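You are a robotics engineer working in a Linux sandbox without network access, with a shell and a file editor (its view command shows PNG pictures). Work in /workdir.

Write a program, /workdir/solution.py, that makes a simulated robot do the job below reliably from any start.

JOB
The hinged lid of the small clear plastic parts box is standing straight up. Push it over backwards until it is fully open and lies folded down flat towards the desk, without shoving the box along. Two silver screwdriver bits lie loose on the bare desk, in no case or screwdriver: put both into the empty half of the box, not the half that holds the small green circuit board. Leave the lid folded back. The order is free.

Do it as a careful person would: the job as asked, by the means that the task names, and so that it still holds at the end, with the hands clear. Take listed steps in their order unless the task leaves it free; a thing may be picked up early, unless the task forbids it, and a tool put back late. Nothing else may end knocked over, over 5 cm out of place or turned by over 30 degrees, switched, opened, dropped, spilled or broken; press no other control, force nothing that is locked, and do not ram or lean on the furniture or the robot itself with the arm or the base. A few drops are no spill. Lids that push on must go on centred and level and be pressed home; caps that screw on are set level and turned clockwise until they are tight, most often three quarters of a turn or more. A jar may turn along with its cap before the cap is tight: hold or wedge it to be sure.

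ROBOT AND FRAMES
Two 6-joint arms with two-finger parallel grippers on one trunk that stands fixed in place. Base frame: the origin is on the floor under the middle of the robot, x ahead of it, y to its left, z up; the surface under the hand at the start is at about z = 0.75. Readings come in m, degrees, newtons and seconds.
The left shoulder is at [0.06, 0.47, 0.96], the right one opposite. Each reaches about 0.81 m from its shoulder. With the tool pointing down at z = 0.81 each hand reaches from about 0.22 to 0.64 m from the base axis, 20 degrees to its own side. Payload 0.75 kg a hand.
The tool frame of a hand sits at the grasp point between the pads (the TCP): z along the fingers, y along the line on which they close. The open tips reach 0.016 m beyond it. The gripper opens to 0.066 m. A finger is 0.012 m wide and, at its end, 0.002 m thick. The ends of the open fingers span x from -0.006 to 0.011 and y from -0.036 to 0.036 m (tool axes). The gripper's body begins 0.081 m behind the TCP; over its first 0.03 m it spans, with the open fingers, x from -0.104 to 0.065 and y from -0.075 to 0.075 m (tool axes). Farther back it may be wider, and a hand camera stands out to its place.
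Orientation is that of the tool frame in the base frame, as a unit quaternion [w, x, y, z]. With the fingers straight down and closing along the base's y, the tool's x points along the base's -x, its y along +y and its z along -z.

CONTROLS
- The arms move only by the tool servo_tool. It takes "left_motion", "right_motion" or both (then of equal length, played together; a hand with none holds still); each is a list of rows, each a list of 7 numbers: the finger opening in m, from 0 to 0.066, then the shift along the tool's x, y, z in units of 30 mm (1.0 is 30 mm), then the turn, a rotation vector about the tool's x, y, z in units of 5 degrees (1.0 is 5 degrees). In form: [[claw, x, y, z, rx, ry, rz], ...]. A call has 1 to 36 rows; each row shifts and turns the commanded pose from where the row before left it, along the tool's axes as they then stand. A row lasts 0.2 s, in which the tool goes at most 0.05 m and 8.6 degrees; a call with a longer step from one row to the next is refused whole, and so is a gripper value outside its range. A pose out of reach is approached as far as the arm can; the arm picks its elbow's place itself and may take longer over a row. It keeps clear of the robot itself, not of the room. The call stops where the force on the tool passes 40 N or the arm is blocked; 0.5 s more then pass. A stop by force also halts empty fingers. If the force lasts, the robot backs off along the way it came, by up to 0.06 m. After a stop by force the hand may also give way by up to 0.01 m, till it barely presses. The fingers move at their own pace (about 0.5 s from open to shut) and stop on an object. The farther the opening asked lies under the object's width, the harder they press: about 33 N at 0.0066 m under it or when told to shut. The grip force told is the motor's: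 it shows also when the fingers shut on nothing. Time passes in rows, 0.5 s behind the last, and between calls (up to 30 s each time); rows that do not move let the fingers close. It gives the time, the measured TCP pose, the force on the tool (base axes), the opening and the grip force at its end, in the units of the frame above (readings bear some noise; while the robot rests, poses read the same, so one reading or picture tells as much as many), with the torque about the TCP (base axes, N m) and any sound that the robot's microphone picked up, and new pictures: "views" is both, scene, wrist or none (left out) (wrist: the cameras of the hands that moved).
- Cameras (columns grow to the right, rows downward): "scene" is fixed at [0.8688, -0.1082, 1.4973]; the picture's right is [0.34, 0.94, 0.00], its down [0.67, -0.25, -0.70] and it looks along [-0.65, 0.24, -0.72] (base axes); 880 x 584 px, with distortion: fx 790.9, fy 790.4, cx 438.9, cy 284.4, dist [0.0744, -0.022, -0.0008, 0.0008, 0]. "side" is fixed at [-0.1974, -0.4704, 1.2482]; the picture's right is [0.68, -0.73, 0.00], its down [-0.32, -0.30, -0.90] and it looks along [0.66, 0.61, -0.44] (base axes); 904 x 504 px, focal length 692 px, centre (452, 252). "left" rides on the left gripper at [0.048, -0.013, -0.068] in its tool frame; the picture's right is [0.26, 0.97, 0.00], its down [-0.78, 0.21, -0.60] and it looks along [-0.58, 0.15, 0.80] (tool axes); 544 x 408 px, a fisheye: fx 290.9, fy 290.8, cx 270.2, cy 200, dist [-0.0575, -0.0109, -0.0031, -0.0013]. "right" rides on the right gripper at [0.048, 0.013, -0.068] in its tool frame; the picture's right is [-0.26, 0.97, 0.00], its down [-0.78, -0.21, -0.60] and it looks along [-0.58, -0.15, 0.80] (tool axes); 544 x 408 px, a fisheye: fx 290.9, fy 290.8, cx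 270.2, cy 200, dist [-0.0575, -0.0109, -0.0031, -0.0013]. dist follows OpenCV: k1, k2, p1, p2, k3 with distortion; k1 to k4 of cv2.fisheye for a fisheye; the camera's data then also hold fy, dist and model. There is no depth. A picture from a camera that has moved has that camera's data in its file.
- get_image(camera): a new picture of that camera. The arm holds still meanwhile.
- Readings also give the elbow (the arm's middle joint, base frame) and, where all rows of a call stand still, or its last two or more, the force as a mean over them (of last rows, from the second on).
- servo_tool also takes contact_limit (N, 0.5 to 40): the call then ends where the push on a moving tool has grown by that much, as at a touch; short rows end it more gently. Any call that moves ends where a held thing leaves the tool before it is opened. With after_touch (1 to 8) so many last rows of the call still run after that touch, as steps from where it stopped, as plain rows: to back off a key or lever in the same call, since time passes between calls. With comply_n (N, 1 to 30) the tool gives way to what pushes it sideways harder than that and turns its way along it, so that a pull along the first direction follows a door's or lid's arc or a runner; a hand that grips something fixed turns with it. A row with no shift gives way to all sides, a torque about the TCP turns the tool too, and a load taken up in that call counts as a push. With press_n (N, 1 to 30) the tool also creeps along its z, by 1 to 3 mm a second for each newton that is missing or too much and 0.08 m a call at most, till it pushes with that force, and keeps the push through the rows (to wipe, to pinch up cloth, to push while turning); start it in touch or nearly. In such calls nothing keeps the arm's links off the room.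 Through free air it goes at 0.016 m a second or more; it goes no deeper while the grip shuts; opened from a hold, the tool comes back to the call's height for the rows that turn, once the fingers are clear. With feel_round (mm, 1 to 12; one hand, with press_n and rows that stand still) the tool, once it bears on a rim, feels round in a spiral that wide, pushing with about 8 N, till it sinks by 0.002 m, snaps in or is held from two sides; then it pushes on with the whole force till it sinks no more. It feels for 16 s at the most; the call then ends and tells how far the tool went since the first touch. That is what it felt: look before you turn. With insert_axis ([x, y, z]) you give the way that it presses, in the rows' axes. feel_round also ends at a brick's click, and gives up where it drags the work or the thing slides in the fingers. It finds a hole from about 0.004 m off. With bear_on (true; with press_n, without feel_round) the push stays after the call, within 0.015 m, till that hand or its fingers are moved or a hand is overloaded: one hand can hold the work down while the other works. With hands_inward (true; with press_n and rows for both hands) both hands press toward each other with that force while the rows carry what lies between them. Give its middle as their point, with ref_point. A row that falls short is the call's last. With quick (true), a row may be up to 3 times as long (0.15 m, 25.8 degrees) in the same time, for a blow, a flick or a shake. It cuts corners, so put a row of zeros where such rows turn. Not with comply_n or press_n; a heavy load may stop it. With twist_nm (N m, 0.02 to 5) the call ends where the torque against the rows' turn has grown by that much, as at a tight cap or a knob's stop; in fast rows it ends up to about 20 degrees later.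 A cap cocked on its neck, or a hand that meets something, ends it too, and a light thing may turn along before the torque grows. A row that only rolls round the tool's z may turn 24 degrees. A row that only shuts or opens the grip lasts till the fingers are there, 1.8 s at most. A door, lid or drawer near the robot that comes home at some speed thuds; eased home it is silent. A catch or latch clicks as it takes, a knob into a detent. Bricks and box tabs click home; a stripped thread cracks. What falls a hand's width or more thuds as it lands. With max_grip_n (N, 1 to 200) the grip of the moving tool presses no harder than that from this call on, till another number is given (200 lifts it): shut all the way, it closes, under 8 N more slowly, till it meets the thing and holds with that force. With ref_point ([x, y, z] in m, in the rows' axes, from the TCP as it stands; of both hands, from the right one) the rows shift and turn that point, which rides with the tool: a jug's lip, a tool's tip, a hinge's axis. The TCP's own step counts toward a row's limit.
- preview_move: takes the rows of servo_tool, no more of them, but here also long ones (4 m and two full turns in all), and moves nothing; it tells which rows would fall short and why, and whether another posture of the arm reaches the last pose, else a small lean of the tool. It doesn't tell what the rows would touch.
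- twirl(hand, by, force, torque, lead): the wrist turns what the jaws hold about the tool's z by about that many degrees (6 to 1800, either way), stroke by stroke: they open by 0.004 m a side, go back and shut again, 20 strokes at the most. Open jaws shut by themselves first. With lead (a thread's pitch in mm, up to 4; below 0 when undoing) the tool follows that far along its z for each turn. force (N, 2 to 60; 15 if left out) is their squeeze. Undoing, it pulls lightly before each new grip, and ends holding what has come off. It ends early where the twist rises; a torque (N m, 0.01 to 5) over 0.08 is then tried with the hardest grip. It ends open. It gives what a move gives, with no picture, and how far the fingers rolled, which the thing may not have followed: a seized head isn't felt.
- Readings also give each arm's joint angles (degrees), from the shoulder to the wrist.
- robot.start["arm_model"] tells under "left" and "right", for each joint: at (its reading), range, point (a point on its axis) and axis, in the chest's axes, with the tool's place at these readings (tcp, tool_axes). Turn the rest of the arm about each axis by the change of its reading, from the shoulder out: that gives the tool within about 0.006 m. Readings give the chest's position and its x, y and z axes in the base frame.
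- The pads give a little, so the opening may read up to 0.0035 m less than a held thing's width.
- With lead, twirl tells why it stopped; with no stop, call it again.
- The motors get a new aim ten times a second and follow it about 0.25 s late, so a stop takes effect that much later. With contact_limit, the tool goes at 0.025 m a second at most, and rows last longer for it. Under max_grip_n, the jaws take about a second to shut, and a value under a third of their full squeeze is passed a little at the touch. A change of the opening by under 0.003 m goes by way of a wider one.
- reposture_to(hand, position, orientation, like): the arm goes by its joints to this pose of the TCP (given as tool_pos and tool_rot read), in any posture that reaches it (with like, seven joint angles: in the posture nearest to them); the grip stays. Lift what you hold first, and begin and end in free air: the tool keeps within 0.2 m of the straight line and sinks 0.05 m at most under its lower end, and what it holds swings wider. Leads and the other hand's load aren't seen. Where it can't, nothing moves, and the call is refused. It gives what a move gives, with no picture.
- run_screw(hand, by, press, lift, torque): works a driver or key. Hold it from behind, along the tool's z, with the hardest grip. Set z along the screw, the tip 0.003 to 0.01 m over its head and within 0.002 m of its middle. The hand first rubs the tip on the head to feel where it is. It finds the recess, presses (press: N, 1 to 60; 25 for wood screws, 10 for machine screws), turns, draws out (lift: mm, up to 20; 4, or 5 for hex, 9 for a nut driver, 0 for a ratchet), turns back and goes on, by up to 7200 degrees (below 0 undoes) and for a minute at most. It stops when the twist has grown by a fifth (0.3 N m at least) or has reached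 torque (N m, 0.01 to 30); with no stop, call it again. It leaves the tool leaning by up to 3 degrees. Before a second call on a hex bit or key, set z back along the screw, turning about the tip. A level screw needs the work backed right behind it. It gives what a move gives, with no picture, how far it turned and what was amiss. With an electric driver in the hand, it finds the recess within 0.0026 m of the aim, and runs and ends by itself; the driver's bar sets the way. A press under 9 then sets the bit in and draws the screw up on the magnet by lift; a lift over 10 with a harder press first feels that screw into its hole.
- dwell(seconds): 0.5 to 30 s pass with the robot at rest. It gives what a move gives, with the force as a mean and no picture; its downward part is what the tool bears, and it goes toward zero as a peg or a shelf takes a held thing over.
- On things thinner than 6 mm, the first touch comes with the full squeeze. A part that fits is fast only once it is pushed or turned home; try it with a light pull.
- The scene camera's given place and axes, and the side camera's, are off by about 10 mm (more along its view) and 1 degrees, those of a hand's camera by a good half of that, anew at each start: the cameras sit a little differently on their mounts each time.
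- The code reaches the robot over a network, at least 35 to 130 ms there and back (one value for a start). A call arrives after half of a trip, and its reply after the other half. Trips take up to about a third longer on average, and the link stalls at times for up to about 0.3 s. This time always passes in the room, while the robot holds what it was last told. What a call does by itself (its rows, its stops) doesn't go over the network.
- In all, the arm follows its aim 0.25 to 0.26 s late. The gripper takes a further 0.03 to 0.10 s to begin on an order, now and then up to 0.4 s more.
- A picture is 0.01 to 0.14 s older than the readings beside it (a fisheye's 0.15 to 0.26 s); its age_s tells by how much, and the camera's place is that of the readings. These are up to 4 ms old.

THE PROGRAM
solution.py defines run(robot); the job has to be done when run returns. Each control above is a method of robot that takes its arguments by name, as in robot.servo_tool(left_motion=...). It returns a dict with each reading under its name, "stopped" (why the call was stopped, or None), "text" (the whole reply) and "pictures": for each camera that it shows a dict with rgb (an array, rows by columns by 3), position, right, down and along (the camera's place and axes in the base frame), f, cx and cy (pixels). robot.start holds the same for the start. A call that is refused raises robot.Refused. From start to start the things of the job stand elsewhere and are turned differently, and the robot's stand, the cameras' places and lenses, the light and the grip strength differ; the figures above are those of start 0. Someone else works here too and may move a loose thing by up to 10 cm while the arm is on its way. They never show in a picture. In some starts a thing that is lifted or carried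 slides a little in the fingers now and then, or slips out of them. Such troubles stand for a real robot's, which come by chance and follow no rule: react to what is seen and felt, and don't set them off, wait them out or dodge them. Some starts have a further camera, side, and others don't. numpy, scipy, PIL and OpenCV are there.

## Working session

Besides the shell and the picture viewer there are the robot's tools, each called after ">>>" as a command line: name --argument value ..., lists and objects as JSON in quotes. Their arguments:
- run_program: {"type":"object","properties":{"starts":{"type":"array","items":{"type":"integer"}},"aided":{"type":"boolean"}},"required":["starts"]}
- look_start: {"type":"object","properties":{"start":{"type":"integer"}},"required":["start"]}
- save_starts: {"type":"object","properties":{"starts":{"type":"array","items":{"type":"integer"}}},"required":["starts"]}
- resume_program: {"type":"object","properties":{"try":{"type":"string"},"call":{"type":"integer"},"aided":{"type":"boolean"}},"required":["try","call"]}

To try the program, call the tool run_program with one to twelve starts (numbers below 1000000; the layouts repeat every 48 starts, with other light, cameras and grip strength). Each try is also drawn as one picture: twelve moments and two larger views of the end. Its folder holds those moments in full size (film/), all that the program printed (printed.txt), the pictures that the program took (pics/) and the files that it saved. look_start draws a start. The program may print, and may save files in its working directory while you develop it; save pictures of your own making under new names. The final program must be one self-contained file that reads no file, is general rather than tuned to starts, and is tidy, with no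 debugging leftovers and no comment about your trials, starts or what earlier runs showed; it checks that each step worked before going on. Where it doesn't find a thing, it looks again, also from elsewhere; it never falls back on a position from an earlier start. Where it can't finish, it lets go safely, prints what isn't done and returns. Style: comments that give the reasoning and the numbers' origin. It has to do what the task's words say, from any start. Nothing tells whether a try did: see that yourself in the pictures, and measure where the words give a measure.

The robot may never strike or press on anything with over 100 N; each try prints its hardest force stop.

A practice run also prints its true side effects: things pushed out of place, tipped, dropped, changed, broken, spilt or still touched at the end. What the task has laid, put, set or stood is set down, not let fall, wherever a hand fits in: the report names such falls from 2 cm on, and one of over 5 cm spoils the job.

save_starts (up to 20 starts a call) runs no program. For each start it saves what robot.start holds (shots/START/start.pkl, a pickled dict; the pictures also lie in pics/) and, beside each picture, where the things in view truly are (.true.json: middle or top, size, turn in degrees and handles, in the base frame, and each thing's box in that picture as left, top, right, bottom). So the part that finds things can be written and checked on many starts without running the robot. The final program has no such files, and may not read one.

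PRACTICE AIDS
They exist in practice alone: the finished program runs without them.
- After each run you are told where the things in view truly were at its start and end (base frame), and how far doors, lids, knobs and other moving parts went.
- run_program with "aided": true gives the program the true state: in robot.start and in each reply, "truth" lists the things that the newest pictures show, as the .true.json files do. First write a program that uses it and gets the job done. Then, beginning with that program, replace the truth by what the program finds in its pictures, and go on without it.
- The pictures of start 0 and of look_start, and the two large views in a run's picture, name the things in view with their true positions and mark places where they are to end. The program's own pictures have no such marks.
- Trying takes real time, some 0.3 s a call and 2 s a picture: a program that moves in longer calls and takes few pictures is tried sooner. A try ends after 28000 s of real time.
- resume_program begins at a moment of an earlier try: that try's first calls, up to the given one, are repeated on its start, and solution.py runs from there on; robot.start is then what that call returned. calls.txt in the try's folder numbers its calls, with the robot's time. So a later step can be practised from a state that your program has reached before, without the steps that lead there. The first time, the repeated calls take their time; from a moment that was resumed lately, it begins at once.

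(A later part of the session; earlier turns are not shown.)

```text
truly, parts that move: clear parts box lid turns from 0 (shut) to 170 (open) degrees: 95 at the start, 95 to 170 on the way, 170 at the end; rear right second propeller blade turns from 0 (shut) to 360 (open) degrees: -0 at the start, -0 to -0 on the way, -0 at the end; rear right motor turns from 0 (shut) to 360 (open) degrees: 0 at the start, 0 to 0 on the way, 0 at the end; rear right first propeller blade turns from 0 (shut) to 360 (open) degrees: 0 at the start, 0 to 0 on the way, 0 at the end; rear right drone arm turns from 0 (shut) to 100 (open) degrees: 0 at the start, 0 to 0 on the way, 0 at the end; battery door turns from 75 (shut) to 0 (open) degrees: -0 at the start, -0 to -0 on the way, -0 at the end; front right second propeller blade turns from 0 (shut) to 360 (open) degrees: -0 at the start, -0 to -0 on the way, -0 at the end; temperature dial turns from -60 (shut) to 60 (open) degrees: -0 at the start, -0 to -0 on the way, -0 at the end
Done: the lid lies flat and both bits are in the box.

start 303: the program ran to its end; ended at 230 s after 160 calls; force stops 0; side effects: none; picture: runs/021_start303/film.png
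truly, at the start (base frame, m): clear parts box lid middle [0.385, 0.042, 0.811], turned to 94.8 degrees (shut 0.0, open 170.0); 1.8 mm flat bit middle [0.349, -0.127, 0.752], turned -60.0 degrees; clear parts box top [0.416, 0.002, 0.752], turned 2.0 degrees; 1.8 mm cross bit middle [0.556, 0.304, 0.752], turned 174.0 degrees; clear parts box middle [0.386, 0.001, 0.761], turned 2.0 degrees; spare motor board middle [0.355, 0.001, 0.755], turned 92.0 degrees; soldering station middle [0.385, -0.25, 0.796], turned 90.0 degrees; front right second propeller blade middle [0.446, 0.282, 0.821], turned to -0.0 degrees (shut 0.0, open 360.0); rear right second propeller blade middle [0.313, 0.264, 0.8], turned to -0.0 degrees (shut 0.0, open 360.0); rear right first propeller blade middle [0.339, 0.298, 0.8], turned to 0.0 degrees (shut 0.0, open 360.0); front right motor middle [0.438, 0.312, 0.815], turned to 0.0 degrees (shut 0.0, open 360.0); rear right motor middle [0.312, 0.297, 0.794], turned to 0.0 degrees (shut 0.0, open 360.0); front right first propeller blade middle [0.463, 0.32, 0.821], turned to -0.0 degrees (shut 0.0, open 360.0); temperature dial middle [0.453, -0.23, 0.775], turned to -0.0 degrees (shut -60.0, open 60.0); front right drone arm middle [0.432, 0.326, 0.801], turned to 0.0 degrees (shut 0.0, open 100.0); rear right drone arm middle [0.323, 0.319, 0.785], turned to 0.0 degrees (shut 0.0, open 100.0)
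truly, at the end (base frame, m): clear parts box lid middle [0.385, 0.076, 0.78], turned to 170.0 degrees (shut 0.0, open 170.0); 1.8 mm flat bit middle [0.438, -0.001, 0.754], turned 171.0 degrees; clear parts box top [0.42, 0.002, 0.752], turned 3.0 degrees; 1.8 mm cross bit middle [0.423, 0.021, 0.754], turned -176.0 degrees; rear right first propeller blade middle [0.339, 0.298, 0.8], turned to 0.0 degrees (shut 0.0, open 360.0); soldering station plug middle [0.422, -0.46, 0.835], turned 180.0 degrees; rear right motor middle [0.312, 0.297, 0.794], turned to 0.0 degrees (shut 0.0, open 360.0); front right motor middle [0.438, 0.312, 0.815], turned to 0.0 degrees (shut 0.0, open 360.0); rear right drone arm middle [0.323, 0.319, 0.785], turned to 0.0 degrees (shut 0.0, open 100.0); front left second propeller blade middle [0.409, 0.459, 0.821], turned to 0.0 degrees (shut 0.0, open 360.0); camera drone middle [0.387, 0.394, 0.789], turned -87.0 degrees; rear right second propeller blade middle [0.313, 0.264, 0.8], turned to -0.0 degrees (shut 0.0, open 360.0); rear left first propeller blade middle [0.303, 0.452, 0.799], turned to 0.0 degrees (shut 0.0, open 360.0); front right drone arm middle [0.432, 0.326, 0.801], turned to 0.0 degrees (shut 0.0, open 100.0); front right first propeller blade middle [0.463, 0.32, 0.821], turned to -0.0 degrees (shut 0.0, open 360.0); chipped propeller blade middle [0.283, 0.448, 0.8], turned to -0.0 degrees (shut 0.0, open 360.0)
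truly, parts that move: clear parts box lid turns from 0 (shut) to 170 (open) degrees: 94.8 at the start, 94.8 to 170 on the way, 170 at the end; front right second propeller blade turns from 0 (shut) to 360 (open) degrees: -0 at the start, -0 to -0 on the way, -0 at the end; rear right second propeller blade turns from 0 (shut) to 360 (open) degrees: -0 at the start, -0 to -0 on the way, -0 at the end; rear right first propeller blade turns from 0 (shut) to 360 (open) degrees: 0 at the start, 0 to 0 on the way, 0 at the end; front right motor turns from 0 (shut) to 360 (open) degrees: 0 at the start, 0 to 0 on the way, 0 at the end; rear right motor turns from 0 (shut) to 360 (open) degrees: 0 at the start, 0 to 0 on the way, 0 at the end; front right first propeller blade turns from 0 (shut) to 360 (open) degrees: -0 at the start, -0 to -0 on the way, -0 at the end; temperature dial turns from -60 (shut) to 60 (open) degrees: -0 at the start, -0 to -0 on the way, -0 at the end
Done: the lid lies flat and both bits are in the box.

start 304: the program ran to its end; ended at 207 s after 140 calls; force stops 0; side effects: none; picture: runs/021_start304/film.png
truly, at the start (base frame, m): clear parts box lid middle [0.425, -0.065, 0.811], turned to 94.8 degrees (shut 0.0, open 170.0); 1.8 mm flat bit middle [0.349, -0.177, 0.752], turned -60.0 degrees; clear parts box top [0.394, -0.025, 0.752], turned -178.0 degrees; 1.8 mm cross bit middle [0.556, 0.254, 0.752], turned 174.0 degrees; soldering station middle [0.385, -0.3, 0.796], turned 90.0 degrees; temperature dial middle [0.453, -0.28, 0.775], turned to -0.0 degrees (shut -60.0, open 60.0); soldering station power button middle [0.445, -0.331, 0.783], slid to -0.0 (shut 0.0, open 0.002); clear parts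 box middle [0.424, -0.024, 0.761], turned -178.0 degrees; rear right second propeller blade middle [0.313, 0.214, 0.8], turned to -0.0 degrees (shut 0.0, open 360.0); spare motor board middle [0.455, -0.024, 0.755], turned -88.0 degrees; soldering iron stand middle [0.571, -0.222, 0.777], turned -90.0 degrees; soldering iron middle [0.578, -0.223, 0.787], turned -90.0 degrees; rear right first propeller blade middle [0.339, 0.248, 0.8], turned to 0.0 degrees (shut 0.0, open 360.0); rear right motor middle [0.312, 0.247, 0.794], turned to 0.0 degrees (shut 0.0, open 360.0); tool roll pocket flap middle [0.377, 0.091, 0.758], turned to -0.0 degrees (shut 150.0, open 0.0); soldering iron lead middle [0.598, -0.189, 0.755]
truly, at the end (base frame, m): clear parts box lid middle [0.424, -0.099, 0.78], turned to 170.0 degrees (shut 0.0, open 170.0); 1.8 mm flat bit middle [0.388, -0.036, 0.754], turned -177.0 degrees; clear parts box top [0.391, -0.025, 0.752], turned -178.0 degrees; 1.8 mm cross bit middle [0.407, -0.026, 0.754], turned -162.0 degrees; front left second propeller blade middle [0.409, 0.409, 0.821], turned to 0.0 degrees (shut 0.0, open 360.0); front left first propeller blade middle [0.41, 0.419, 0.819], turned to 0.0 degrees (shut 0.0, open 360.0); rear left first propeller blade middle [0.303, 0.402, 0.799], turned to 0.0 degrees (shut 0.0, open 360.0); chipped propeller blade middle [0.283, 0.398, 0.8], turned to -0.0 degrees (shut 0.0, open 360.0); camera drone middle [0.387, 0.344, 0.789], turned -87.0 degrees; soldering station middle [0.385, -0.3, 0.796], turned 90.0 degrees; front left motor middle [0.421, 0.438, 0.814], turned to -0.0 degrees (shut 0.0, open 360.0); rear left motor middle [0.292, 0.427, 0.793], turned to 0.0 degrees (shut 0.0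, open 360.0); rear left drone arm middle [0.307, 0.409, 0.784], turned to 0.0 degrees (shut 0.0, open 100.0); front left drone arm middle [0.417, 0.424, 0.8], turned to 0.0 degrees (shut 0.0, open 100.0); rear right first propeller blade middle [0.339, 0.248, 0.8], turned to 0.0 degrees (shut 0.0, open 360.0); 6 mm nut driver bit middle [0.3, 0.357, 0.767], turned -89.0 degrees
truly, parts that move: clear parts box lid turns from 0 (shut) to 170 (open) degrees: 94.8 at the start, 94.8 to 170 on the way, 170 at the end; temperature dial turns from -60 (shut) to 60 (open) degrees: -0 at the start, -0 to -0 on the way, -0 at the end; soldering station power button slides from 0 (shut) to 2 (open) mm: -0 at the start, -0 to -0 on the way, -0 at the end; rear right second propeller blade turns from 0 (shut) to 360 (open) degrees: -0 at the start, -0 to -0 on the way, -0 at the end; rear right first propeller blade turns from 0 (shut) to 360 (open) degrees: 0 at the start, 0 to 0 on the way, 0 at the end; rear right motor turns from 0 (shut) to 360 (open) degrees: 0 at the start, 0 to 0 on the way, 0 at the end; tool roll pocket flap turns from 150 (shut) to 0 (open) degrees: -0 at the start, -0 to -0 on the way, -0 at the end; front right second propeller blade turns from 0 (shut) to 360 (open) degrees: -0 at the start, -0 to -0 on the way, -0 at the end
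Done: the lid lies flat and both bits are in the box.

start 305: the program ran to its end; ended at 241 s after 141 calls; force stops 0; side effects: none; picture: runs/021_start305/film.png
truly, at the start (base frame, m): clear parts box lid middle [0.341, -0.008, 0.811], turned to 95.1 degrees (shut 0.0, open 170.0); 1.8 mm flat bit middle [0.399, -0.127, 0.752], turned -60.0 degrees; clear parts box top [0.374, 0.031, 0.752], turned 104.0 degrees; 1.8 mm cross bit middle [0.606, 0.304, 0.752], turned 174.0 degrees; spare motor board middle [0.388, -0.028, 0.755], turned -166.0 degrees; soldering station middle [0.435, -0.25, 0.796], turned 90.0 degrees; clear parts box middle [0.382, 0.002, 0.761], turned 104.0 degrees; temperature dial middle [0.503, -0.23, 0.775], turned to -0.0 degrees (shut -60.0, open 60.0); soldering station power button middle [0.495, -0.281, 0.783], slid to -0.0 (shut 0.0, open 0.002); soldering iron stand middle [0.621, -0.172, 0.777], turned -90.0 degrees; soldering iron middle [0.628, -0.173, 0.787], turned -90.0 degrees; tool roll pocket flap middle [0.427, 0.141, 0.758], turned to -0.0 degrees (shut 150.0, open 0.0); soldering iron lead middle [0.648, -0.139, 0.755]; solder spool middle [0.67, -0.055, 0.762], turned -90.0 degrees; rear right second propeller blade middle [0.363, 0.264, 0.8], turned to -0.0 degrees (shut 0.0, open 360.0); brass wool pot middle [0.612, -0.29, 0.767], turned -90.0 degrees
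truly, at the end (base frame, m): clear parts box lid middle [0.307, -0.02, 0.78], turned to 170.0 degrees (shut 0.0, open 170.0); 1.8 mm flat bit middle [0.371, 0.037, 0.754], turned -80.0 degrees; clear parts box top [0.374, 0.028, 0.752], turned 104.0 degrees; 1.8 mm cross bit middle [0.364, 0.026, 0.754], turned -78.0 degrees; rear right first propeller blade middle [0.389, 0.298, 0.8], turned to 0.0 degrees (shut 0.0, open 360.0); rear right motor middle [0.362, 0.297, 0.794], turned to 0.0 degrees (shut 0.0, open 360.0); chipped propeller blade middle [0.333, 0.448, 0.8], turned to -0.0 degrees (shut 0.0, open 360.0); rear left first propeller blade middle [0.353, 0.452, 0.799], turned to 0.0 degrees (shut 0.0, open 360.0); rear right drone arm middle [0.373, 0.319, 0.785], turned to 0.0 degrees (shut 0.0, open 100.0); rear right second propeller blade middle [0.363, 0.264, 0.8], turned to -0.0 degrees (shut 0.0, open 360.0); soldering station plug middle [0.472, -0.46, 0.835], turned 180.0 degrees; 4 mm nut driver bit middle [0.348, 0.372, 0.767], turned -89.0 degrees; 3.2 mm nut driver bit middle [0.348, 0.363, 0.767], turned -89.0 degrees; 4.5 mm nut driver bit middle [0.35, 0.39, 0.767], turned -89.0 degrees; 3.5 mm nut driver bit middle [0.35, 0.381, 0.767], turned -89.0 degrees; 5.5 mm nut driver bit middle [0.351, 0.398, 0.767], turned -89.0 degrees
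truly, parts that move: clear parts box lid turns from 0 (shut) to 170 (open) degrees: 95.1 at the start, 95.1 to 170 on the way, 170 at the end; temperature dial turns from -60 (shut) to 60 (open) degrees: -0 at the start, -0 to -0 on the way, -0 at the end; soldering station power button slides from 0 (shut) to 2 (open) mm: -0 at the start, -0 to -0 on the way, -0 at the end; tool roll pocket flap turns from 150 (shut) to 0 (open) degrees: -0 at the start, -0 to -0 on the way, -0 at the end; rear right second propeller blade turns from 0 (shut) to 360 (open) degrees: -0 at the start, -0 to -0 on the way, -0 at the end; rear right motor turns from 0 (shut) to 360 (open) degrees: 0 at the start, 0 to 0 on the way, 0 at the end; rear right first propeller blade turns from 0 (shut) to 360 (open) degrees: 0 at the start, 0 to 0 on the way, 0 at the end; rear right drone arm turns from 0 (shut) to 100 (open) degrees: 0 at the start, 0 to 0 on the way, 0 at the end
Done: the lid lies flat and both bits are in the box.

start 307: the program ran to its end; ended at 198 s after 142 calls; force stops 0; side effects: none; picture: runs/021_start307/film.png
truly, at the start (base frame, m): clear parts box lid middle [0.336, -0.013, 0.811], turned to 94.8 degrees (shut 0.0, open 170.0); 1.8 mm flat bit middle [0.299, -0.177, 0.752], turned -60.0 degrees; clear parts box top [0.358, -0.059, 0.752], turned -10.0 degrees; 1.8 mm cross bit middle [0.506, 0.254, 0.752], turned 174.0 degrees; front right second propeller blade middle [0.396, 0.232, 0.821], turned to -0.0 degrees (shut 0.0, open 360.0); front right motor middle [0.388, 0.262, 0.815], turned to 0.0 degrees (shut 0.0, open 360.0); front right first propeller blade middle [0.413, 0.27, 0.821], turned to -0.0 degrees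 (shut 0.0, open 360.0); front right drone arm middle [0.382, 0.276, 0.801], turned to 0.0 degrees (shut 0.0, open 100.0); rear right first propeller blade middle [0.289, 0.248, 0.8], turned to 0.0 degrees (shut 0.0, open 360.0); rear right second propeller blade middle [0.263, 0.214, 0.8], turned to -0.0 degrees (shut 0.0, open 360.0); pry tool middle [0.361, 0.162, 0.771], turned -90.0 degrees; rear right motor middle [0.262, 0.247, 0.794], turned to 0.0 degrees (shut 0.0, open 360.0); drone top cover middle [0.361, 0.213, 0.766], turned 97.0 degrees; rear right drone arm middle [0.273, 0.269, 0.785], turned to 0.0 degrees (shut 0.0, open 100.0); bit extension bar middle [0.424, 0.167, 0.76], turned -61.0 degrees; 3.5 mm hex bit middle [0.455, 0.171, 0.765], turned -61.0 degrees
truly, at the end (base frame, m): clear parts box lid middle [0.341, 0.021, 0.78], turned to 170.0 degrees (shut 0.0, open 170.0); 1.8 mm flat bit middle [0.367, -0.072, 0.754], turned 168.0 degrees; clear parts box top [0.357, -0.059, 0.752], turned -11.0 degrees; 1.8 mm cross bit middle [0.363, -0.07, 0.754], turned -12.0 degrees; front left second propeller blade middle [0.359, 0.409, 0.821], turned to 0.0 degrees (shut 0.0, open 360.0); front left first propeller blade middle [0.36, 0.419, 0.819], turned to 0.0 degrees (shut 0.0, open 360.0); front left motor middle [0.371, 0.438, 0.814], turned to -0.0 degrees (shut 0.0, open 360.0); front left drone arm middle [0.367, 0.424, 0.8], turned to 0.0 degrees (shut 0.0, open 100.0); soldering station middle [0.335, -0.3, 0.796], turned 90.0 degrees; camera drone middle [0.337, 0.344, 0.789], turned -87.0 degrees; rear left first propeller blade middle [0.253, 0.402, 0.799], turned to 0.0 degrees (shut 0.0, open 360.0); front right first propeller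 blade middle [0.413, 0.27, 0.821], turned to -0.0 degrees (shut 0.0, open 360.0); front right motor middle [0.388, 0.262, 0.815], turned to 0.0 degrees (shut 0.0, open 360.0); drone camera middle [0.401, 0.354, 0.791], turned to 0.0 degrees (shut 0.0, open -85.0); soldering station plug middle [0.372, -0.51, 0.835], turned 180.0 degrees; front right drone arm middle [0.382, 0.276, 0.801], turned to 0.0 degrees (shut 0.0, open 100.0)
truly, parts that move: clear parts box lid turns from 0 (shut) to 170 (open) degrees: 94.8 at the start, 94.8 to 170 on the way, 170 at the end; front right second propeller blade turns from 0 (shut) to 360 (open) degrees: -0 at the start, -0 to -0 on the way, -0 at the end; front right motor turns from 0 (shut) to 360 (open) degrees: 0 at the start, 0 to 0 on the way, 0 at the end; front right first propeller blade turns from 0 (shut) to 360 (open) degrees: -0 at the start, -0 to -0 on the way, -0 at the end; front right drone arm turns from 0 (shut) to 100 (open) degrees: 0 at the start, 0 to 0 on the way, 0 at the end; rear right first propeller blade turns from 0 (shut) to 360 (open) degrees: 0 at the start, 0 to 0 on the way, 0 at the end; rear right second propeller blade turns from 0 (shut) to 360 (open) degrees: -0 at the start, -0 to -0 on the way, -0 at the end; rear right motor turns from 0 (shut) to 360 (open) degrees: 0 at the start, 0 to 0 on the way, 0 at the end
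Done: the lid lies flat and both bits are in the box.

start 308: the program ran to its end; ended at 199 s after 146 calls; force stops 0; side effects: none; picture: runs/021_start308/film.png
truly, at the start (base frame, m): clear parts box lid middle [0.432, -0.091, 0.811], turned to 94.8 degrees (shut 0.0, open 170.0); 1.8 mm flat bit middle [0.349, -0.177, 0.752], turned -60.0 degrees; clear parts box top [0.381, -0.088, 0.752], turned -130.0 degrees; 1.8 mm cross bit middle [0.556, 0.254, 0.752], turned 174.0 degrees; soldering station middle [0.385, -0.3, 0.796], turned 90.0 degrees; temperature dial middle [0.453, -0.28, 0.775], turned to -0.0 degrees (shut -60.0, open 60.0); soldering station power button middle [0.445, -0.331, 0.783], slid to -0.0 (shut 0.0, open 0.002); rear right second propeller blade middle [0.313, 0.214, 0.8], turned to -0.0 degrees (shut 0.0, open 360.0); front right second propeller blade middle [0.446, 0.232, 0.821], turned to -0.0 degrees (shut 0.0, open 360.0); tool roll pocket flap middle [0.377, 0.091, 0.758], turned to -0.0 degrees (shut 150.0, open 0.0); pry tool middle [0.411, 0.162, 0.771], turned -90.0 degrees; rear right first propeller blade middle [0.339, 0.248, 0.8], turned to 0.0 degrees (shut 0.0, open 360.0); rear right motor middle [0.312, 0.247, 0.794], turned to 0.0 degrees (shut 0.0, open 360.0); front right motor middle [0.438, 0.262, 0.815], turned to 0.0 degrees (shut 0.0, open 360.0); soldering station plug middle [0.422, -0.51, 0.835], turned -180.0 degrees; battery door middle [0.341, 0.207, 0.76], turned to -0.0 degrees (shut 75.0, open 0.0)
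truly, at the end (base frame, m): clear parts box lid middle [0.46, -0.112, 0.78], turned to 170.0 degrees (shut 0.0, open 170.0); 1.8 mm flat bit middle [0.393, -0.085, 0.754], turned -128.0 degrees; clear parts box top [0.383, -0.086, 0.752], turned -130.0 degrees; 1.8 mm cross bit middle [0.386, -0.101, 0.754], turned 53.0 degrees; front left second propeller blade middle [0.409, 0.41, 0.821], turned to 0.0 degrees (shut 0.0, open 360.0); rear left first propeller blade middle [0.302, 0.402, 0.799], turned to 0.0 degrees (shut 0.0, open 360.0); front left first propeller blade middle [0.41, 0.419, 0.819], turned to 0.0 degrees (shut 0.0, open 360.0); chipped propeller blade middle [0.283, 0.398, 0.8], turned to -0.0 degrees (shut 0.0, open 360.0); camera drone middle [0.387, 0.345, 0.789], turned -87.0 degrees; rear left motor middle [0.292, 0.427, 0.793], turned to 0.0 degrees (shut 0.0, open 360.0); rear left drone arm middle [0.307, 0.409, 0.784], turned to 0.0 degrees (shut 0.0, open 100.0); front left motor middle [0.421, 0.438, 0.814], turned to -0.0 degrees (shut 0.0, open 360.0); soldering station middle [0.385, -0.3, 0.796], turned 90.0 degrees; front left drone arm middle [0.417, 0.424, 0.8], turned to 0.0 degrees (shut 0.0, open 100.0); rear right first propeller blade middle [0.339, 0.248, 0.8], turned to 0.0 degrees (shut 0.0, open 360.0); 6 mm nut driver bit middle [0.3, 0.357, 0.767], turned -89.0 degrees
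truly, parts that move: clear parts box lid turns from 0 (shut) to 170 (open) degrees: 94.8 at the start, 94.8 to 170 on the way, 170 at the end; temperature dial turns from -60 (shut) to 60 (open) degrees: -0 at the start, -0 to -0 on the way, -0 at the end; soldering station power button slides from 0 (shut) to 2 (open) mm: -0 at the start, -0 to -0 on the way, -0 at the end; rear right second propeller blade turns from 0 (shut) to 360 (open) degrees: -0 at the start, -0 to -0 on the way, -0 at the end; front right second propeller blade turns from 0 (shut) to 360 (open) degrees: -0 at the start, -0 to -0 on the way, -0 at the end; tool roll pocket flap turns from 150 (shut) to 0 (open) degrees: -0 at the start, -0 to -0 on the way, -0 at the end; rear right first propeller blade turns from 0 (shut) to 360 (open) degrees: 0 at the start, 0 to 0 on the way, 0 at the end; rear right motor turns from 0 (shut) to 360 (open) degrees: 0 at the start, 0 to 0 on the way, 0 at the end
Done: the lid lies flat and both bits are in the box.

start 309: the program ran to its end; ended at 223 s after 148 calls; force stops 0; side effects: none; picture: runs/021_start309/film.png
truly, at the start (base frame, m): clear parts box lid middle [0.411, -0.022, 0.811], turned to 94.8 degrees (shut 0.0, open 170.0); 1.8 mm flat bit middle [0.349, -0.127, 0.752], turned -60.0 degrees; clear parts box top [0.364, -0.001, 0.752], turned -150.0 degrees; 1.8 mm cross bit middle [0.556, 0.304, 0.752], turned 174.0 degrees; front right second propeller blade middle [0.446, 0.282, 0.821], turned to -0.0 degrees (shut 0.0, open 360.0); front right motor middle [0.438, 0.312, 0.815], turned to 0.0 degrees (shut 0.0, open 360.0); front right first propeller blade middle [0.463, 0.32, 0.821], turned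 to -0.0 degrees (shut 0.0, open 360.0); rear right second propeller blade middle [0.313, 0.264, 0.8], turned to -0.0 degrees (shut 0.0, open 360.0); rear right first propeller blade middle [0.339, 0.298, 0.8], turned to 0.0 degrees (shut 0.0, open 360.0); pry tool middle [0.411, 0.212, 0.771], turned -90.0 degrees; screw of the rear right second propeller blade middle [0.316, 0.29, 0.801], turned -90.0 degrees; front right drone arm middle [0.432, 0.326, 0.801], turned to 0.0 degrees (shut 0.0, open 100.0); screw of the rear right first propeller blade middle [0.312, 0.298, 0.801], turned -90.0 degrees; rear right motor middle [0.312, 0.297, 0.794], turned to 0.0 degrees (shut 0.0, open 360.0); drone top cover middle [0.411, 0.263, 0.766], turned 97.0 degrees; tool roll pocket flap middle [0.377, 0.141, 0.758], turned to -0.0 degrees (shut 150.0, open 0.0)
truly, at the end (base frame, m): clear parts box lid middle [0.423, -0.055, 0.78], turned to 170.0 degrees (shut 0.0, open 170.0); 1.8 mm flat bit middle [0.381, 0.001, 0.754], turned 32.0 degrees; clear parts box top [0.359, -0.004, 0.752], turned -150.0 degrees; 1.8 mm cross bit middle [0.365, -0.019, 0.754], turned 32.0 degrees; rear right first propeller blade middle [0.339, 0.298, 0.8], turned to 0.0 degrees (shut 0.0, open 360.0); soldering station plug middle [0.422, -0.46, 0.835], turned 180.0 degrees; rear right motor middle [0.312, 0.297, 0.794], turned to 0.0 degrees (shut 0.0, open 360.0); rear right drone arm middle [0.323, 0.319, 0.785], turned to 0.0 degrees (shut 0.0, open 100.0); front left second propeller blade middle [0.409, 0.459, 0.821], turned to 0.0 degrees (shut 0.0, open 360.0); front right motor middle [0.438, 0.312, 0.815], turned to 0.0 degrees (shut 0.0, open 360.0); camera drone middle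 [0.387, 0.394, 0.789], turned -87.0 degrees; rear left first propeller blade middle [0.303, 0.452, 0.799], turned to 0.0 degrees (shut 0.0, open 360.0); chipped propeller blade middle [0.283, 0.448, 0.8], turned to -0.0 degrees (shut 0.0, open 360.0); rear right second propeller blade middle [0.313, 0.264, 0.8], turned to -0.0 degrees (shut 0.0, open 360.0); front left first propeller blade middle [0.41, 0.469, 0.819], turned to 0.0 degrees (shut 0.0, open 360.0); front right drone arm middle [0.432, 0.326, 0.801], turned to 0.0 degrees (shut 0.0, open 100.0)
truly, parts that move: clear parts box lid turns from 0 (shut) to 170 (open) degrees: 94.8 at the start, 94.8 to 170 on the way, 170 at the end; front right second propeller blade turns from 0 (shut) to 360 (open) degrees: -0 at the start, -0 to -0 on the way, -0 at the end; front right motor turns from 0 (shut) to 360 (open) degrees: 0 at the start, 0 to 0 on the way, 0 at the end; front right first propeller blade turns from 0 (shut) to 360 (open) degrees: -0 at the start, -0 to -0 on the way, -0 at the end; rear right second propeller blade turns from 0 (shut) to 360 (open) degrees: -0 at the start, -0 to -0 on the way, -0 at the end; rear right first propeller blade turns from 0 (shut) to 360 (open) degrees: 0 at the start, 0 to 0 on the way, 0 at the end; front right drone arm turns from 0 (shut) to 100 (open) degrees: 0 at the start, 0 to 0 on the way, 0 at the end; rear right motor turns from 0 (shut) to 360 (open) degrees: 0 at the start, 0 to 0 on the way, 0 at the end
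Done: the lid lies flat and both bits are in the box.

start 310: the program ran to its end; ended at 263 s after 178 calls; force stops 0; side effects: none; picture: runs/021_start310/film.png
truly, at the start (base frame, m): clear parts box lid middle [0.426, -0.034, 0.811], turned to 94.8 degrees (shut 0.0, open 170.0); 1.8 mm flat bit middle [0.349, -0.127, 0.752], turned -60.0 degrees; clear parts box top [0.379, -0.054, 0.752], turned -103.0 degrees; 1.8 mm cross bit middle [0.556, 0.304, 0.752], turned 174.0 degrees; front right second propeller blade middle [0.446, 0.282, 0.821], turned to -0.0 degrees (shut 0.0, open 360.0); rear right second propeller blade middle [0.313, 0.264, 0.8], turned to -0.0 degrees (shut 0.0, open 360.0); pry tool middle [0.411, 0.212, 0.771], turned -90.0 degrees; rear right first propeller blade middle [0.339, 0.298, 0.8], turned to 0.0 degrees (shut 0.0, open 360.0); front right motor middle [0.438, 0.312, 0.815], turned to 0.0 degrees (shut 0.0, open 360.0); tool roll pocket flap middle [0.377, 0.141, 0.758], turned to -0.0 degrees (shut 150.0, open 0.0); front right first propeller blade middle [0.463, 0.32, 0.821], turned to -0.0 degrees (shut 0.0, open 360.0); rear right motor middle [0.312, 0.297, 0.794], turned to 0.0 degrees (shut 0.0, open 360.0); drone top cover middle [0.411, 0.263, 0.766], turned 97.0 degrees; battery door middle [0.341, 0.257, 0.76], turned to -0.0 degrees (shut 75.0, open 0.0); small bit case middle [0.458, 0.17, 0.757], turned -61.0 degrees; front right drone arm middle [0.432, 0.326, 0.801], turned to 0.0 degrees (shut 0.0, open 100.0)
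truly, at the end (base frame, m): clear parts box lid middle [0.461, -0.039, 0.78], turned to 170.0 degrees (shut 0.0, open 170.0); 1.8 mm flat bit middle [0.37, -0.055, 0.758], turned -103.0 degrees; clear parts box top [0.38, -0.051, 0.752], turned -103.0 degrees; 1.8 mm cross bit middle [0.376, -0.057, 0.754], turned -102.0 degrees; soldering station plug middle [0.422, -0.46, 0.835], turned 180.0 degrees; rear right first propeller blade middle [0.339, 0.298, 0.8], turned to 0.0 degrees (shut 0.0, open 360.0); screw of the front right first propeller blade middle [0.438, 0.315, 0.822], turned -90.0 degrees; rear right motor middle [0.312, 0.297, 0.794], turned to 0.0 degrees (shut 0.0, open 360.0); rear right drone arm middle [0.323, 0.319, 0.785], turned to 0.0 degrees (shut 0.0, open 100.0); screw of the front right second propeller blade middle [0.445, 0.308, 0.822], turned -90.0 degrees; front right motor middle [0.438, 0.312, 0.815], turned to 0.0 degrees (shut 0.0, open 360.0); rear right second propeller blade middle [0.313, 0.264, 0.8], turned to -0.0 degrees (shut 0.0, open 360.0); front left second propeller blade middle [0.409, 0.459, 0.821], turned to 0.0 degrees (shut 0.0, open 360.0); camera drone middle [0.387, 0.394, 0.789], turned -87.0 degrees; rear left first propeller blade middle [0.303, 0.452, 0.799], turned to 0.0 degrees (shut 0.0, open 360.0); chipped propeller blade middle [0.283, 0.448, 0.8], turned to -0.0 degrees (shut 0.0, open 360.0)
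truly, parts that move: clear parts box lid turns from 0 (shut) to 170 (open) degrees: 94.8 at the start, 94.8 to 170 on the way, 170 at the end; front right second propeller blade turns from 0 (shut) to 360 (open) degrees: -0 at the start, -0 to -0 on the way, -0 at the end; rear right second propeller blade turns from 0 (shut) to 360 (open) degrees: -0 at the start, -0 to -0 on the way, -0 at the end; rear right first propeller blade turns from 0 (shut) to 360 (open) degrees: 0 at the start, 0 to 0 on the way, 0 at the end; front right motor turns from 0 (shut) to 360 (open) degrees: 0 at the start, 0 to 0 on the way, 0 at the end; tool roll pocket flap turns from 150 (shut) to 0 (open) degrees: -0 at the start, -0 to -0 on the way, -0 at the end; front right first propeller blade turns from 0 (shut) to 360 (open) degrees: -0 at the start, -0 to -0 on the way, -0 at the end; rear right motor turns from 0 (shut) to 360 (open) degrees: 0 at the start, 0 to 0 on the way, 0 at the end
Not done: of the two bits, 2 went into the box and 1 show there.

start 311: the program ran to its end; ended at 246 s after 164 calls; force stops 0; side effects: none; picture: runs/021_start311/film.png
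truly, at the start (base frame, m): clear parts box lid middle [0.298, -0.064, 0.811], turned to 95.4 degrees (shut 0.0, open 170.0); 1.8 mm flat bit middle [0.349, -0.177, 0.752], turned -60.0 degrees; clear parts box top [0.332, -0.026, 0.752], turned 103.0 degrees; 1.8 mm cross bit middle [0.556, 0.254, 0.752], turned 174.0 degrees; rear right second propeller blade middle [0.313, 0.214, 0.8], turned to -0.0 degrees (shut 0.0, open 360.0); rear right first propeller blade middle [0.339, 0.248, 0.8], turned to 0.0 degrees (shut 0.0, open 360.0); screw of the rear right first propeller blade middle [0.312, 0.248, 0.801], turned -90.0 degrees; front right second propeller blade middle [0.446, 0.232, 0.821], turned to -0.0 degrees (shut 0.0, open 360.0); rear right motor middle [0.312, 0.247, 0.794], turned to 0.0 degrees (shut 0.0, open 360.0); pry tool middle [0.411, 0.162, 0.771], turned -90.0 degrees; tool roll pocket flap middle [0.377, 0.091, 0.758], turned to -0.0 degrees (shut 150.0, open 0.0); front right motor middle [0.438, 0.262, 0.815], turned to 0.0 degrees (shut 0.0, open 360.0); battery door middle [0.341, 0.207, 0.76], turned to -0.0 degrees (shut 75.0, open 0.0); rear right drone arm middle [0.323, 0.269, 0.785], turned to 0.0 degrees (shut 0.0, open 100.0); drone top cover middle [0.411, 0.213, 0.766], turned 97.0 degrees; front right first propeller blade middle [0.463, 0.27, 0.821], turned to -0.0 degrees (shut 0.0, open 360.0)
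truly, at the end (base frame, m): clear parts box lid middle [0.264, -0.074, 0.78], turned to 170.0 degrees (shut 0.0, open 170.0); 1.8 mm flat bit middle [0.327, -0.014, 0.754], turned 104.0 degrees; clear parts box top [0.331, -0.028, 0.752], turned 103.0 degrees; 1.8 mm cross bit middle [0.32, -0.034, 0.754], turned -77.0 degrees; front left second propeller blade middle [0.409, 0.409, 0.821], turned to 0.0 degrees (shut 0.0, open 360.0); front left first propeller blade middle [0.41, 0.419, 0.819], turned to 0.0 degrees (shut 0.0, open 360.0); rear left first propeller blade middle [0.303, 0.402, 0.799], turned to 0.0 degrees (shut 0.0, open 360.0); chipped propeller blade middle [0.283, 0.398, 0.8], turned to -0.0 degrees (shut 0.0, open 360.0); front left motor middle [0.421, 0.438, 0.814], turned to -0.0 degrees (shut 0.0, open 360.0); rear left motor middle [0.292, 0.427, 0.793], turned to 0.0 degrees (shut 0.0, open 360.0); camera drone middle [0.387, 0.344, 0.789], turned -87.0 degrees; rear left drone arm middle [0.307, 0.409, 0.784], turned to 0.0 degrees (shut 0.0, open 100.0); soldering station middle [0.385, -0.3, 0.796], turned 90.0 degrees; front left drone arm middle [0.417, 0.424, 0.8], turned to 0.0 degrees (shut 0.0, open 100.0); 6 mm nut driver bit middle [0.3, 0.357, 0.767], turned -89.0 degrees; 5 mm nut driver bit middle [0.301, 0.366, 0.767], turned -89.0 degrees
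truly, parts that move: clear parts box lid turns from 0 (shut) to 170 (open) degrees: 95.4 at the start, 95.4 to 170 on the way, 170 at the end; rear right second propeller blade turns from 0 (shut) to 360 (open) degrees: -0 at the start, -0 to -0 on the way, -0 at the end; rear right first propeller blade turns from 0 (shut) to 360 (open) degrees: 0 at the start, 0 to 0 on the way, 0 at the end; front right second propeller blade turns from 0 (shut) to 360 (open) degrees: -0 at the start, -0 to -0 on the way, -0 at the end; rear right motor turns from 0 (shut) to 360 (open) degrees: 0 at the start, 0 to 0 on the way, 0 at the end; tool roll pocket flap turns from 150 (shut) to 0 (open) degrees: -0 at the start, -0 to -0 on the way, -0 at the end; front right motor turns from 0 (shut) to 360 (open) degrees: 0 at the start, 0 to 0 on the way, 0 at the end; battery door turns from 75 (shut) to 0 (open) degrees: -0 at the start, -0 to -0 on the way, -0 at the end
Setback: the box is no longer where it was.
Done: the lid lies flat and both bits are in the box.

start 315: the program ran to its end; ended at 222 s after 151 calls; force stops 0; side effects: none; picture: runs/021_start315/film.png
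truly, at the start (base frame, m): clear parts box lid middle [0.392, 0.049, 0.811], turned to 94.8 degrees (shut 0.0, open 170.0); 1.8 mm flat bit middle [0.349, -0.127, 0.752], turned -60.0 degrees; clear parts box top [0.399, -0.002, 0.752], turned -28.0 degrees; 1.8 mm cross bit middle [0.556, 0.304, 0.752], turned 174.0 degrees; front right second propeller blade middle [0.446, 0.282, 0.821], turned to -0.0 degrees (shut 0.0, open 360.0); rear right second propeller blade middle [0.313, 0.264, 0.8], turned to -0.0 degrees (shut 0.0, open 360.0); front right motor middle [0.438, 0.312, 0.815], turned to 0.0 degrees (shut 0.0, open 360.0); rear right first propeller blade middle [0.339, 0.298, 0.8], turned to 0.0 degrees (shut 0.0, open 360.0); front right first propeller blade middle [0.463, 0.32, 0.821], turned to -0.0 degrees (shut 0.0, open 360.0); pry tool middle [0.411, 0.212, 0.771], turned -90.0 degrees; rear right motor middle [0.312, 0.297, 0.794], turned to 0.0 degrees (shut 0.0, open 360.0); front right drone arm middle [0.432, 0.326, 0.801], turned to 0.0 degrees (shut 0.0, open 100.0); tool roll pocket flap middle [0.377, 0.141, 0.758], turned to -0.0 degrees (shut 150.0, open 0.0); drone top cover middle [0.411, 0.263, 0.766], turned 97.0 degrees; battery door middle [0.341, 0.257, 0.76], turned to -0.0 degrees (shut 75.0, open 0.0); rear right drone arm middle [0.323, 0.319, 0.785], turned to 0.0 degrees (shut 0.0, open 100.0)
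truly, at the end (base frame, m): clear parts box lid middle [0.406, 0.082, 0.78], turned to 170.0 degrees (shut 0.0, open 170.0); 1.8 mm flat bit middle [0.385, 0.003, 0.754], turned -26.0 degrees; clear parts box top [0.398, 0.001, 0.752], turned -27.0 degrees; 1.8 mm cross bit middle [0.41, -0.005, 0.754], turned -22.0 degrees; soldering station plug middle [0.422, -0.46, 0.835], turned 180.0 degrees; rear right first propeller blade middle [0.339, 0.298, 0.8], turned to 0.0 degrees (shut 0.0, open 360.0); front left second propeller blade middle [0.409, 0.459, 0.821], turned to 0.0 degrees (shut 0.0, open 360.0); rear right motor middle [0.312, 0.297, 0.794], turned to 0.0 degrees (shut 0.0, open 360.0); front right motor middle [0.438, 0.312, 0.815], turned to 0.0 degrees (shut 0.0, open 360.0); camera drone middle [0.387, 0.394, 0.789], turned -87.0 degrees; rear right drone arm middle [0.323, 0.319, 0.785], turned to 0.0 degrees (shut 0.0, open 100.0); rear left first propeller blade middle [0.303, 0.452, 0.799], turned to 0.0 degrees (shut 0.0, open 360.0); front left first propeller blade middle [0.41, 0.469, 0.819], turned to 0.0 degrees (shut 0.0, open 360.0); chipped propeller blade middle [0.283, 0.448, 0.8], turned to -0.0 degrees (shut 0.0, open 360.0); front right drone arm middle [0.432, 0.326, 0.801], turned to 0.0 degrees (shut 0.0, open 100.0); front right first propeller blade middle [0.463, 0.32, 0.821], turned to -0.0 degrees (shut 0.0, open 360.0)
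truly, parts that move: clear parts box lid turns from 0 (shut) to 170 (open) degrees: 94.8 at the start, 94.8 to 170 on the way, 170 at the end; front right second propeller blade turns from 0 (shut) to 360 (open) degrees: -0 at the start, -0 to -0 on the way, -0 at the end; rear right second propeller blade turns from 0 (shut) to 360 (open) degrees: -0 at the start, -0 to -0 on the way, -0 at the end; front right motor turns from 0 (shut) to 360 (open) degrees: 0 at the start, 0 to 0 on the way, 0 at the end; rear right first propeller blade turns from 0 (shut) to 360 (open) degrees: 0 at the start, 0 to 0 on the way, 0 at the end; front right first propeller blade turns from 0 (shut) to 360 (open) degrees: -0 at the start, -0 to -0 on the way, -0 at the end; rear right motor turns from 0 (shut) to 360 (open) degrees: 0 at the start, 0 to 0 on the way, 0 at the end; front right drone arm turns from 0 (shut) to 100 (open) degrees: 0 at the start, 0 to 0 on the way, 0 at the end
Done: the lid lies flat and both bits are in the box.
```

```bash
cd /workdir/runs && for r in 310 307 303 309; do echo == $r; grep -E "<inspect|<survey|> pick|!|> fetch|> set_down|tip_lid|raise_lid|fold_lid|<inside" 021_start$r/dev.txt | cut -c1-170 | tail -n +4; done; echo == 291;  grep -B8 -A6 "! pick" 021_start291/dev.txt | cut -c1-170
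```

```text
== 310
  60.4   > fold_lid  right
  80.7   <inspect Box([0.4241 -0.0352] -105) lid 170.0 tilt [-1.8  0.8]
  80.7  > fetch  Bit([0.5596 0.3176] ax83 q0.18)
  88.0   > pick  left Bit([0.5559 0.3160] ax84 q0.16)
 122.9    > set_down  left Pose([0.3765 -0.0542 0.7560] yaw-13 lean[  6. -10.] c0.7)
 145.1    <inside [[0.3821 -0.0500 0.7540]]
 145.1  > fetch  Bit([0.3602 -0.1200] ax-152 q0.18)
 154.9   > pick  right Bit([0.3527 -0.1240] ax-153 q0.18)
 181.7    > set_down  right Pose([0.3762 -0.0580 0.7560] yaw-16 lean[-1. -4.] c0.7)
 199.8    <inside [[0.3775 -0.0558 0.7540]]
 199.8  > fetch  Bit([0.5176 0.2963] ax164 q0.06)
 208.6  > fetch  Bit([0.4703 -0.0977] ax168 q0.02)
 257.8  <survey Box([0.4301 -0.0186] -104) [] ['[-0.0066 0.0021 0.0054]', '[0.0008 -0.0065 0.0063]']
== 307
  60.7   > fold_lid  right
  79.5   <inspect Box([0.3391 -0.0198] -16) lid 170.0 tilt [-1.7 -1.1]
  79.5  > fetch  Bit([0.3036 -0.1853] ax-156 q0.17)
  82.1   > pick  right Bit([0.3012 -0.1790] ax-156 q0.18)
 114.2    > set_down  right Pose([0.3657 -0.0699 0.7560] yaw-107 lean[ 4. -1.] c0.1)
 127.2    <inside [[0.3659 -0.0728 0.7540]]
 127.2  > fetch  Bit([0.5102 0.2454] ax86 q0.17)
 136.9   > pick  left Bit([0.5092 0.2456] ax85 q0.17)
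 167.2    > set_down  left Pose([0.3595 -0.0696 0.7560] yaw-101 lean[15. -7.] c4.6)
 182.2    <inside [[0.3626 -0.0795 0.7540], [0.3589 -0.0752 0.7540]]
 194.3  <inspect Box([0.3384 -0.0182] -15) lid 170.0 tilt [-1.6 -1.5]
== 303
  66.5   > fold_lid  left
  86.8   <inspect Box([0.3904 0.0449] 0) lid 170.0 tilt [ 0.4 -1.8]
  86.8  > fetch  Bit([0.3476 -0.1397] ax-147 q0.19)
  94.4   > pick  right Bit([0.3546 -0.1357] ax-150 q0.18)
 119.6    > set_down  right Pose([0.4295 -0.0047 0.7560] yaw-87 lean[4. 4.] c0.3)
 138.8    <inside [[0.4365 -0.0072 0.7540]]
 138.8  > fetch  Bit([0.5511 0.3091] ax85 q0.17)
 147.9   > pick  left Bit([0.5550 0.3070] ax86 q0.17)
 197.2    > set_down  left Pose([0.4188 0.0186 0.7560] yaw93 lean[-0.  0.] c0.8)
 219.8    <inside [[0.4262 0.0255 0.7540], [0.4399 0.0027 0.7540]]
 225.0  <inspect Box([0.3906 0.0469] 3) lid 170.0 tilt [ 0.2 -1. ]
== 309
  64.0   > fold_lid  right
  86.4   <inspect Box([0.4133 -0.0303] -150) lid 170.0 tilt [-1.2 -2.5]
  86.4  > fetch  Bit([0.3470 -0.1322] ax-151 q0.18)
  91.6   > pick  right Bit([0.3527 -0.1332] ax-151 q0.18)
 121.2    > set_down  right Pose([0.3750 -0.0138 0.7560] yaw120 lean[1. 5.] c0.2)
 137.0    <inside [[0.3771 -0.0142 0.7540]]
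 137.0  > fetch  Bit([0.5596 0.2970] ax87 q0.05)
 147.8   > pick  left Bit([0.5588 0.2976] ax85 q0.18)
 181.1    > set_down  left Pose([0.3602 -0.0162 0.7560] yaw-59 lean[0. 0.] c1.4)
 198.4    <inside [[0.3825 -0.0064 0.7540], [0.3628 -0.0202 0.7540]]
 210.9  <inspect Box([0.4113 -0.0303] -148) lid 151.355183235745 tilt [-1.2 -3.1]
 214.7   <inspect Box([0.4091 -0.0304] -149) lid 170.0 tilt [-1.  -2.7]
 218.6  <inspect Box([0.4093 -0.0309] -149) lid 170.0 tilt [-1.1 -2.6]
== 291
 154.2    < bits_near [Bit([0.5544 0.2559] ax81 q0.18)]
 154.2    < trace_bit [Bit([0.5545 0.2569] ax81 q0.90), -0.855]
 155.7    . l [0.5540 0.2569 0.7952] w0.0299 g0 [6.8, -3.2, 4.8]  
 155.7    pic 34
 155.7    < trace_bit [Bit([0.5552 0.2557] ax75 q0.66), -0.849]
 157.2    . l [0.5563 0.2567 0.7731] w0.0299 g0 [-12.3, 5.8, 3.9]  
 157.2    pic 35
 157.2    < trace_bit [None, 0.000]
 157.2   ! pick Trouble('the bit is no longer where it was')
 157.2  > fetch  Bit([0.5546 0.2548] ax83 q0.18)
 160.3   . l [0.5547 0.2579 0.8833] w0.0299 g0 [-3.8, 1.3, -8.4]  
 164.5   . l [0.5556 0.2531 0.8856] w0.0658 g0 [27.3, -11.3, 1.7]  
 164.5   pic 36
 164.5   > bits_near   [0.5546 0.2548 0.7520] 0.130
 164.5   < bits_near [Bit([0.5549 0.2552] ax83 q0.18)]
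```

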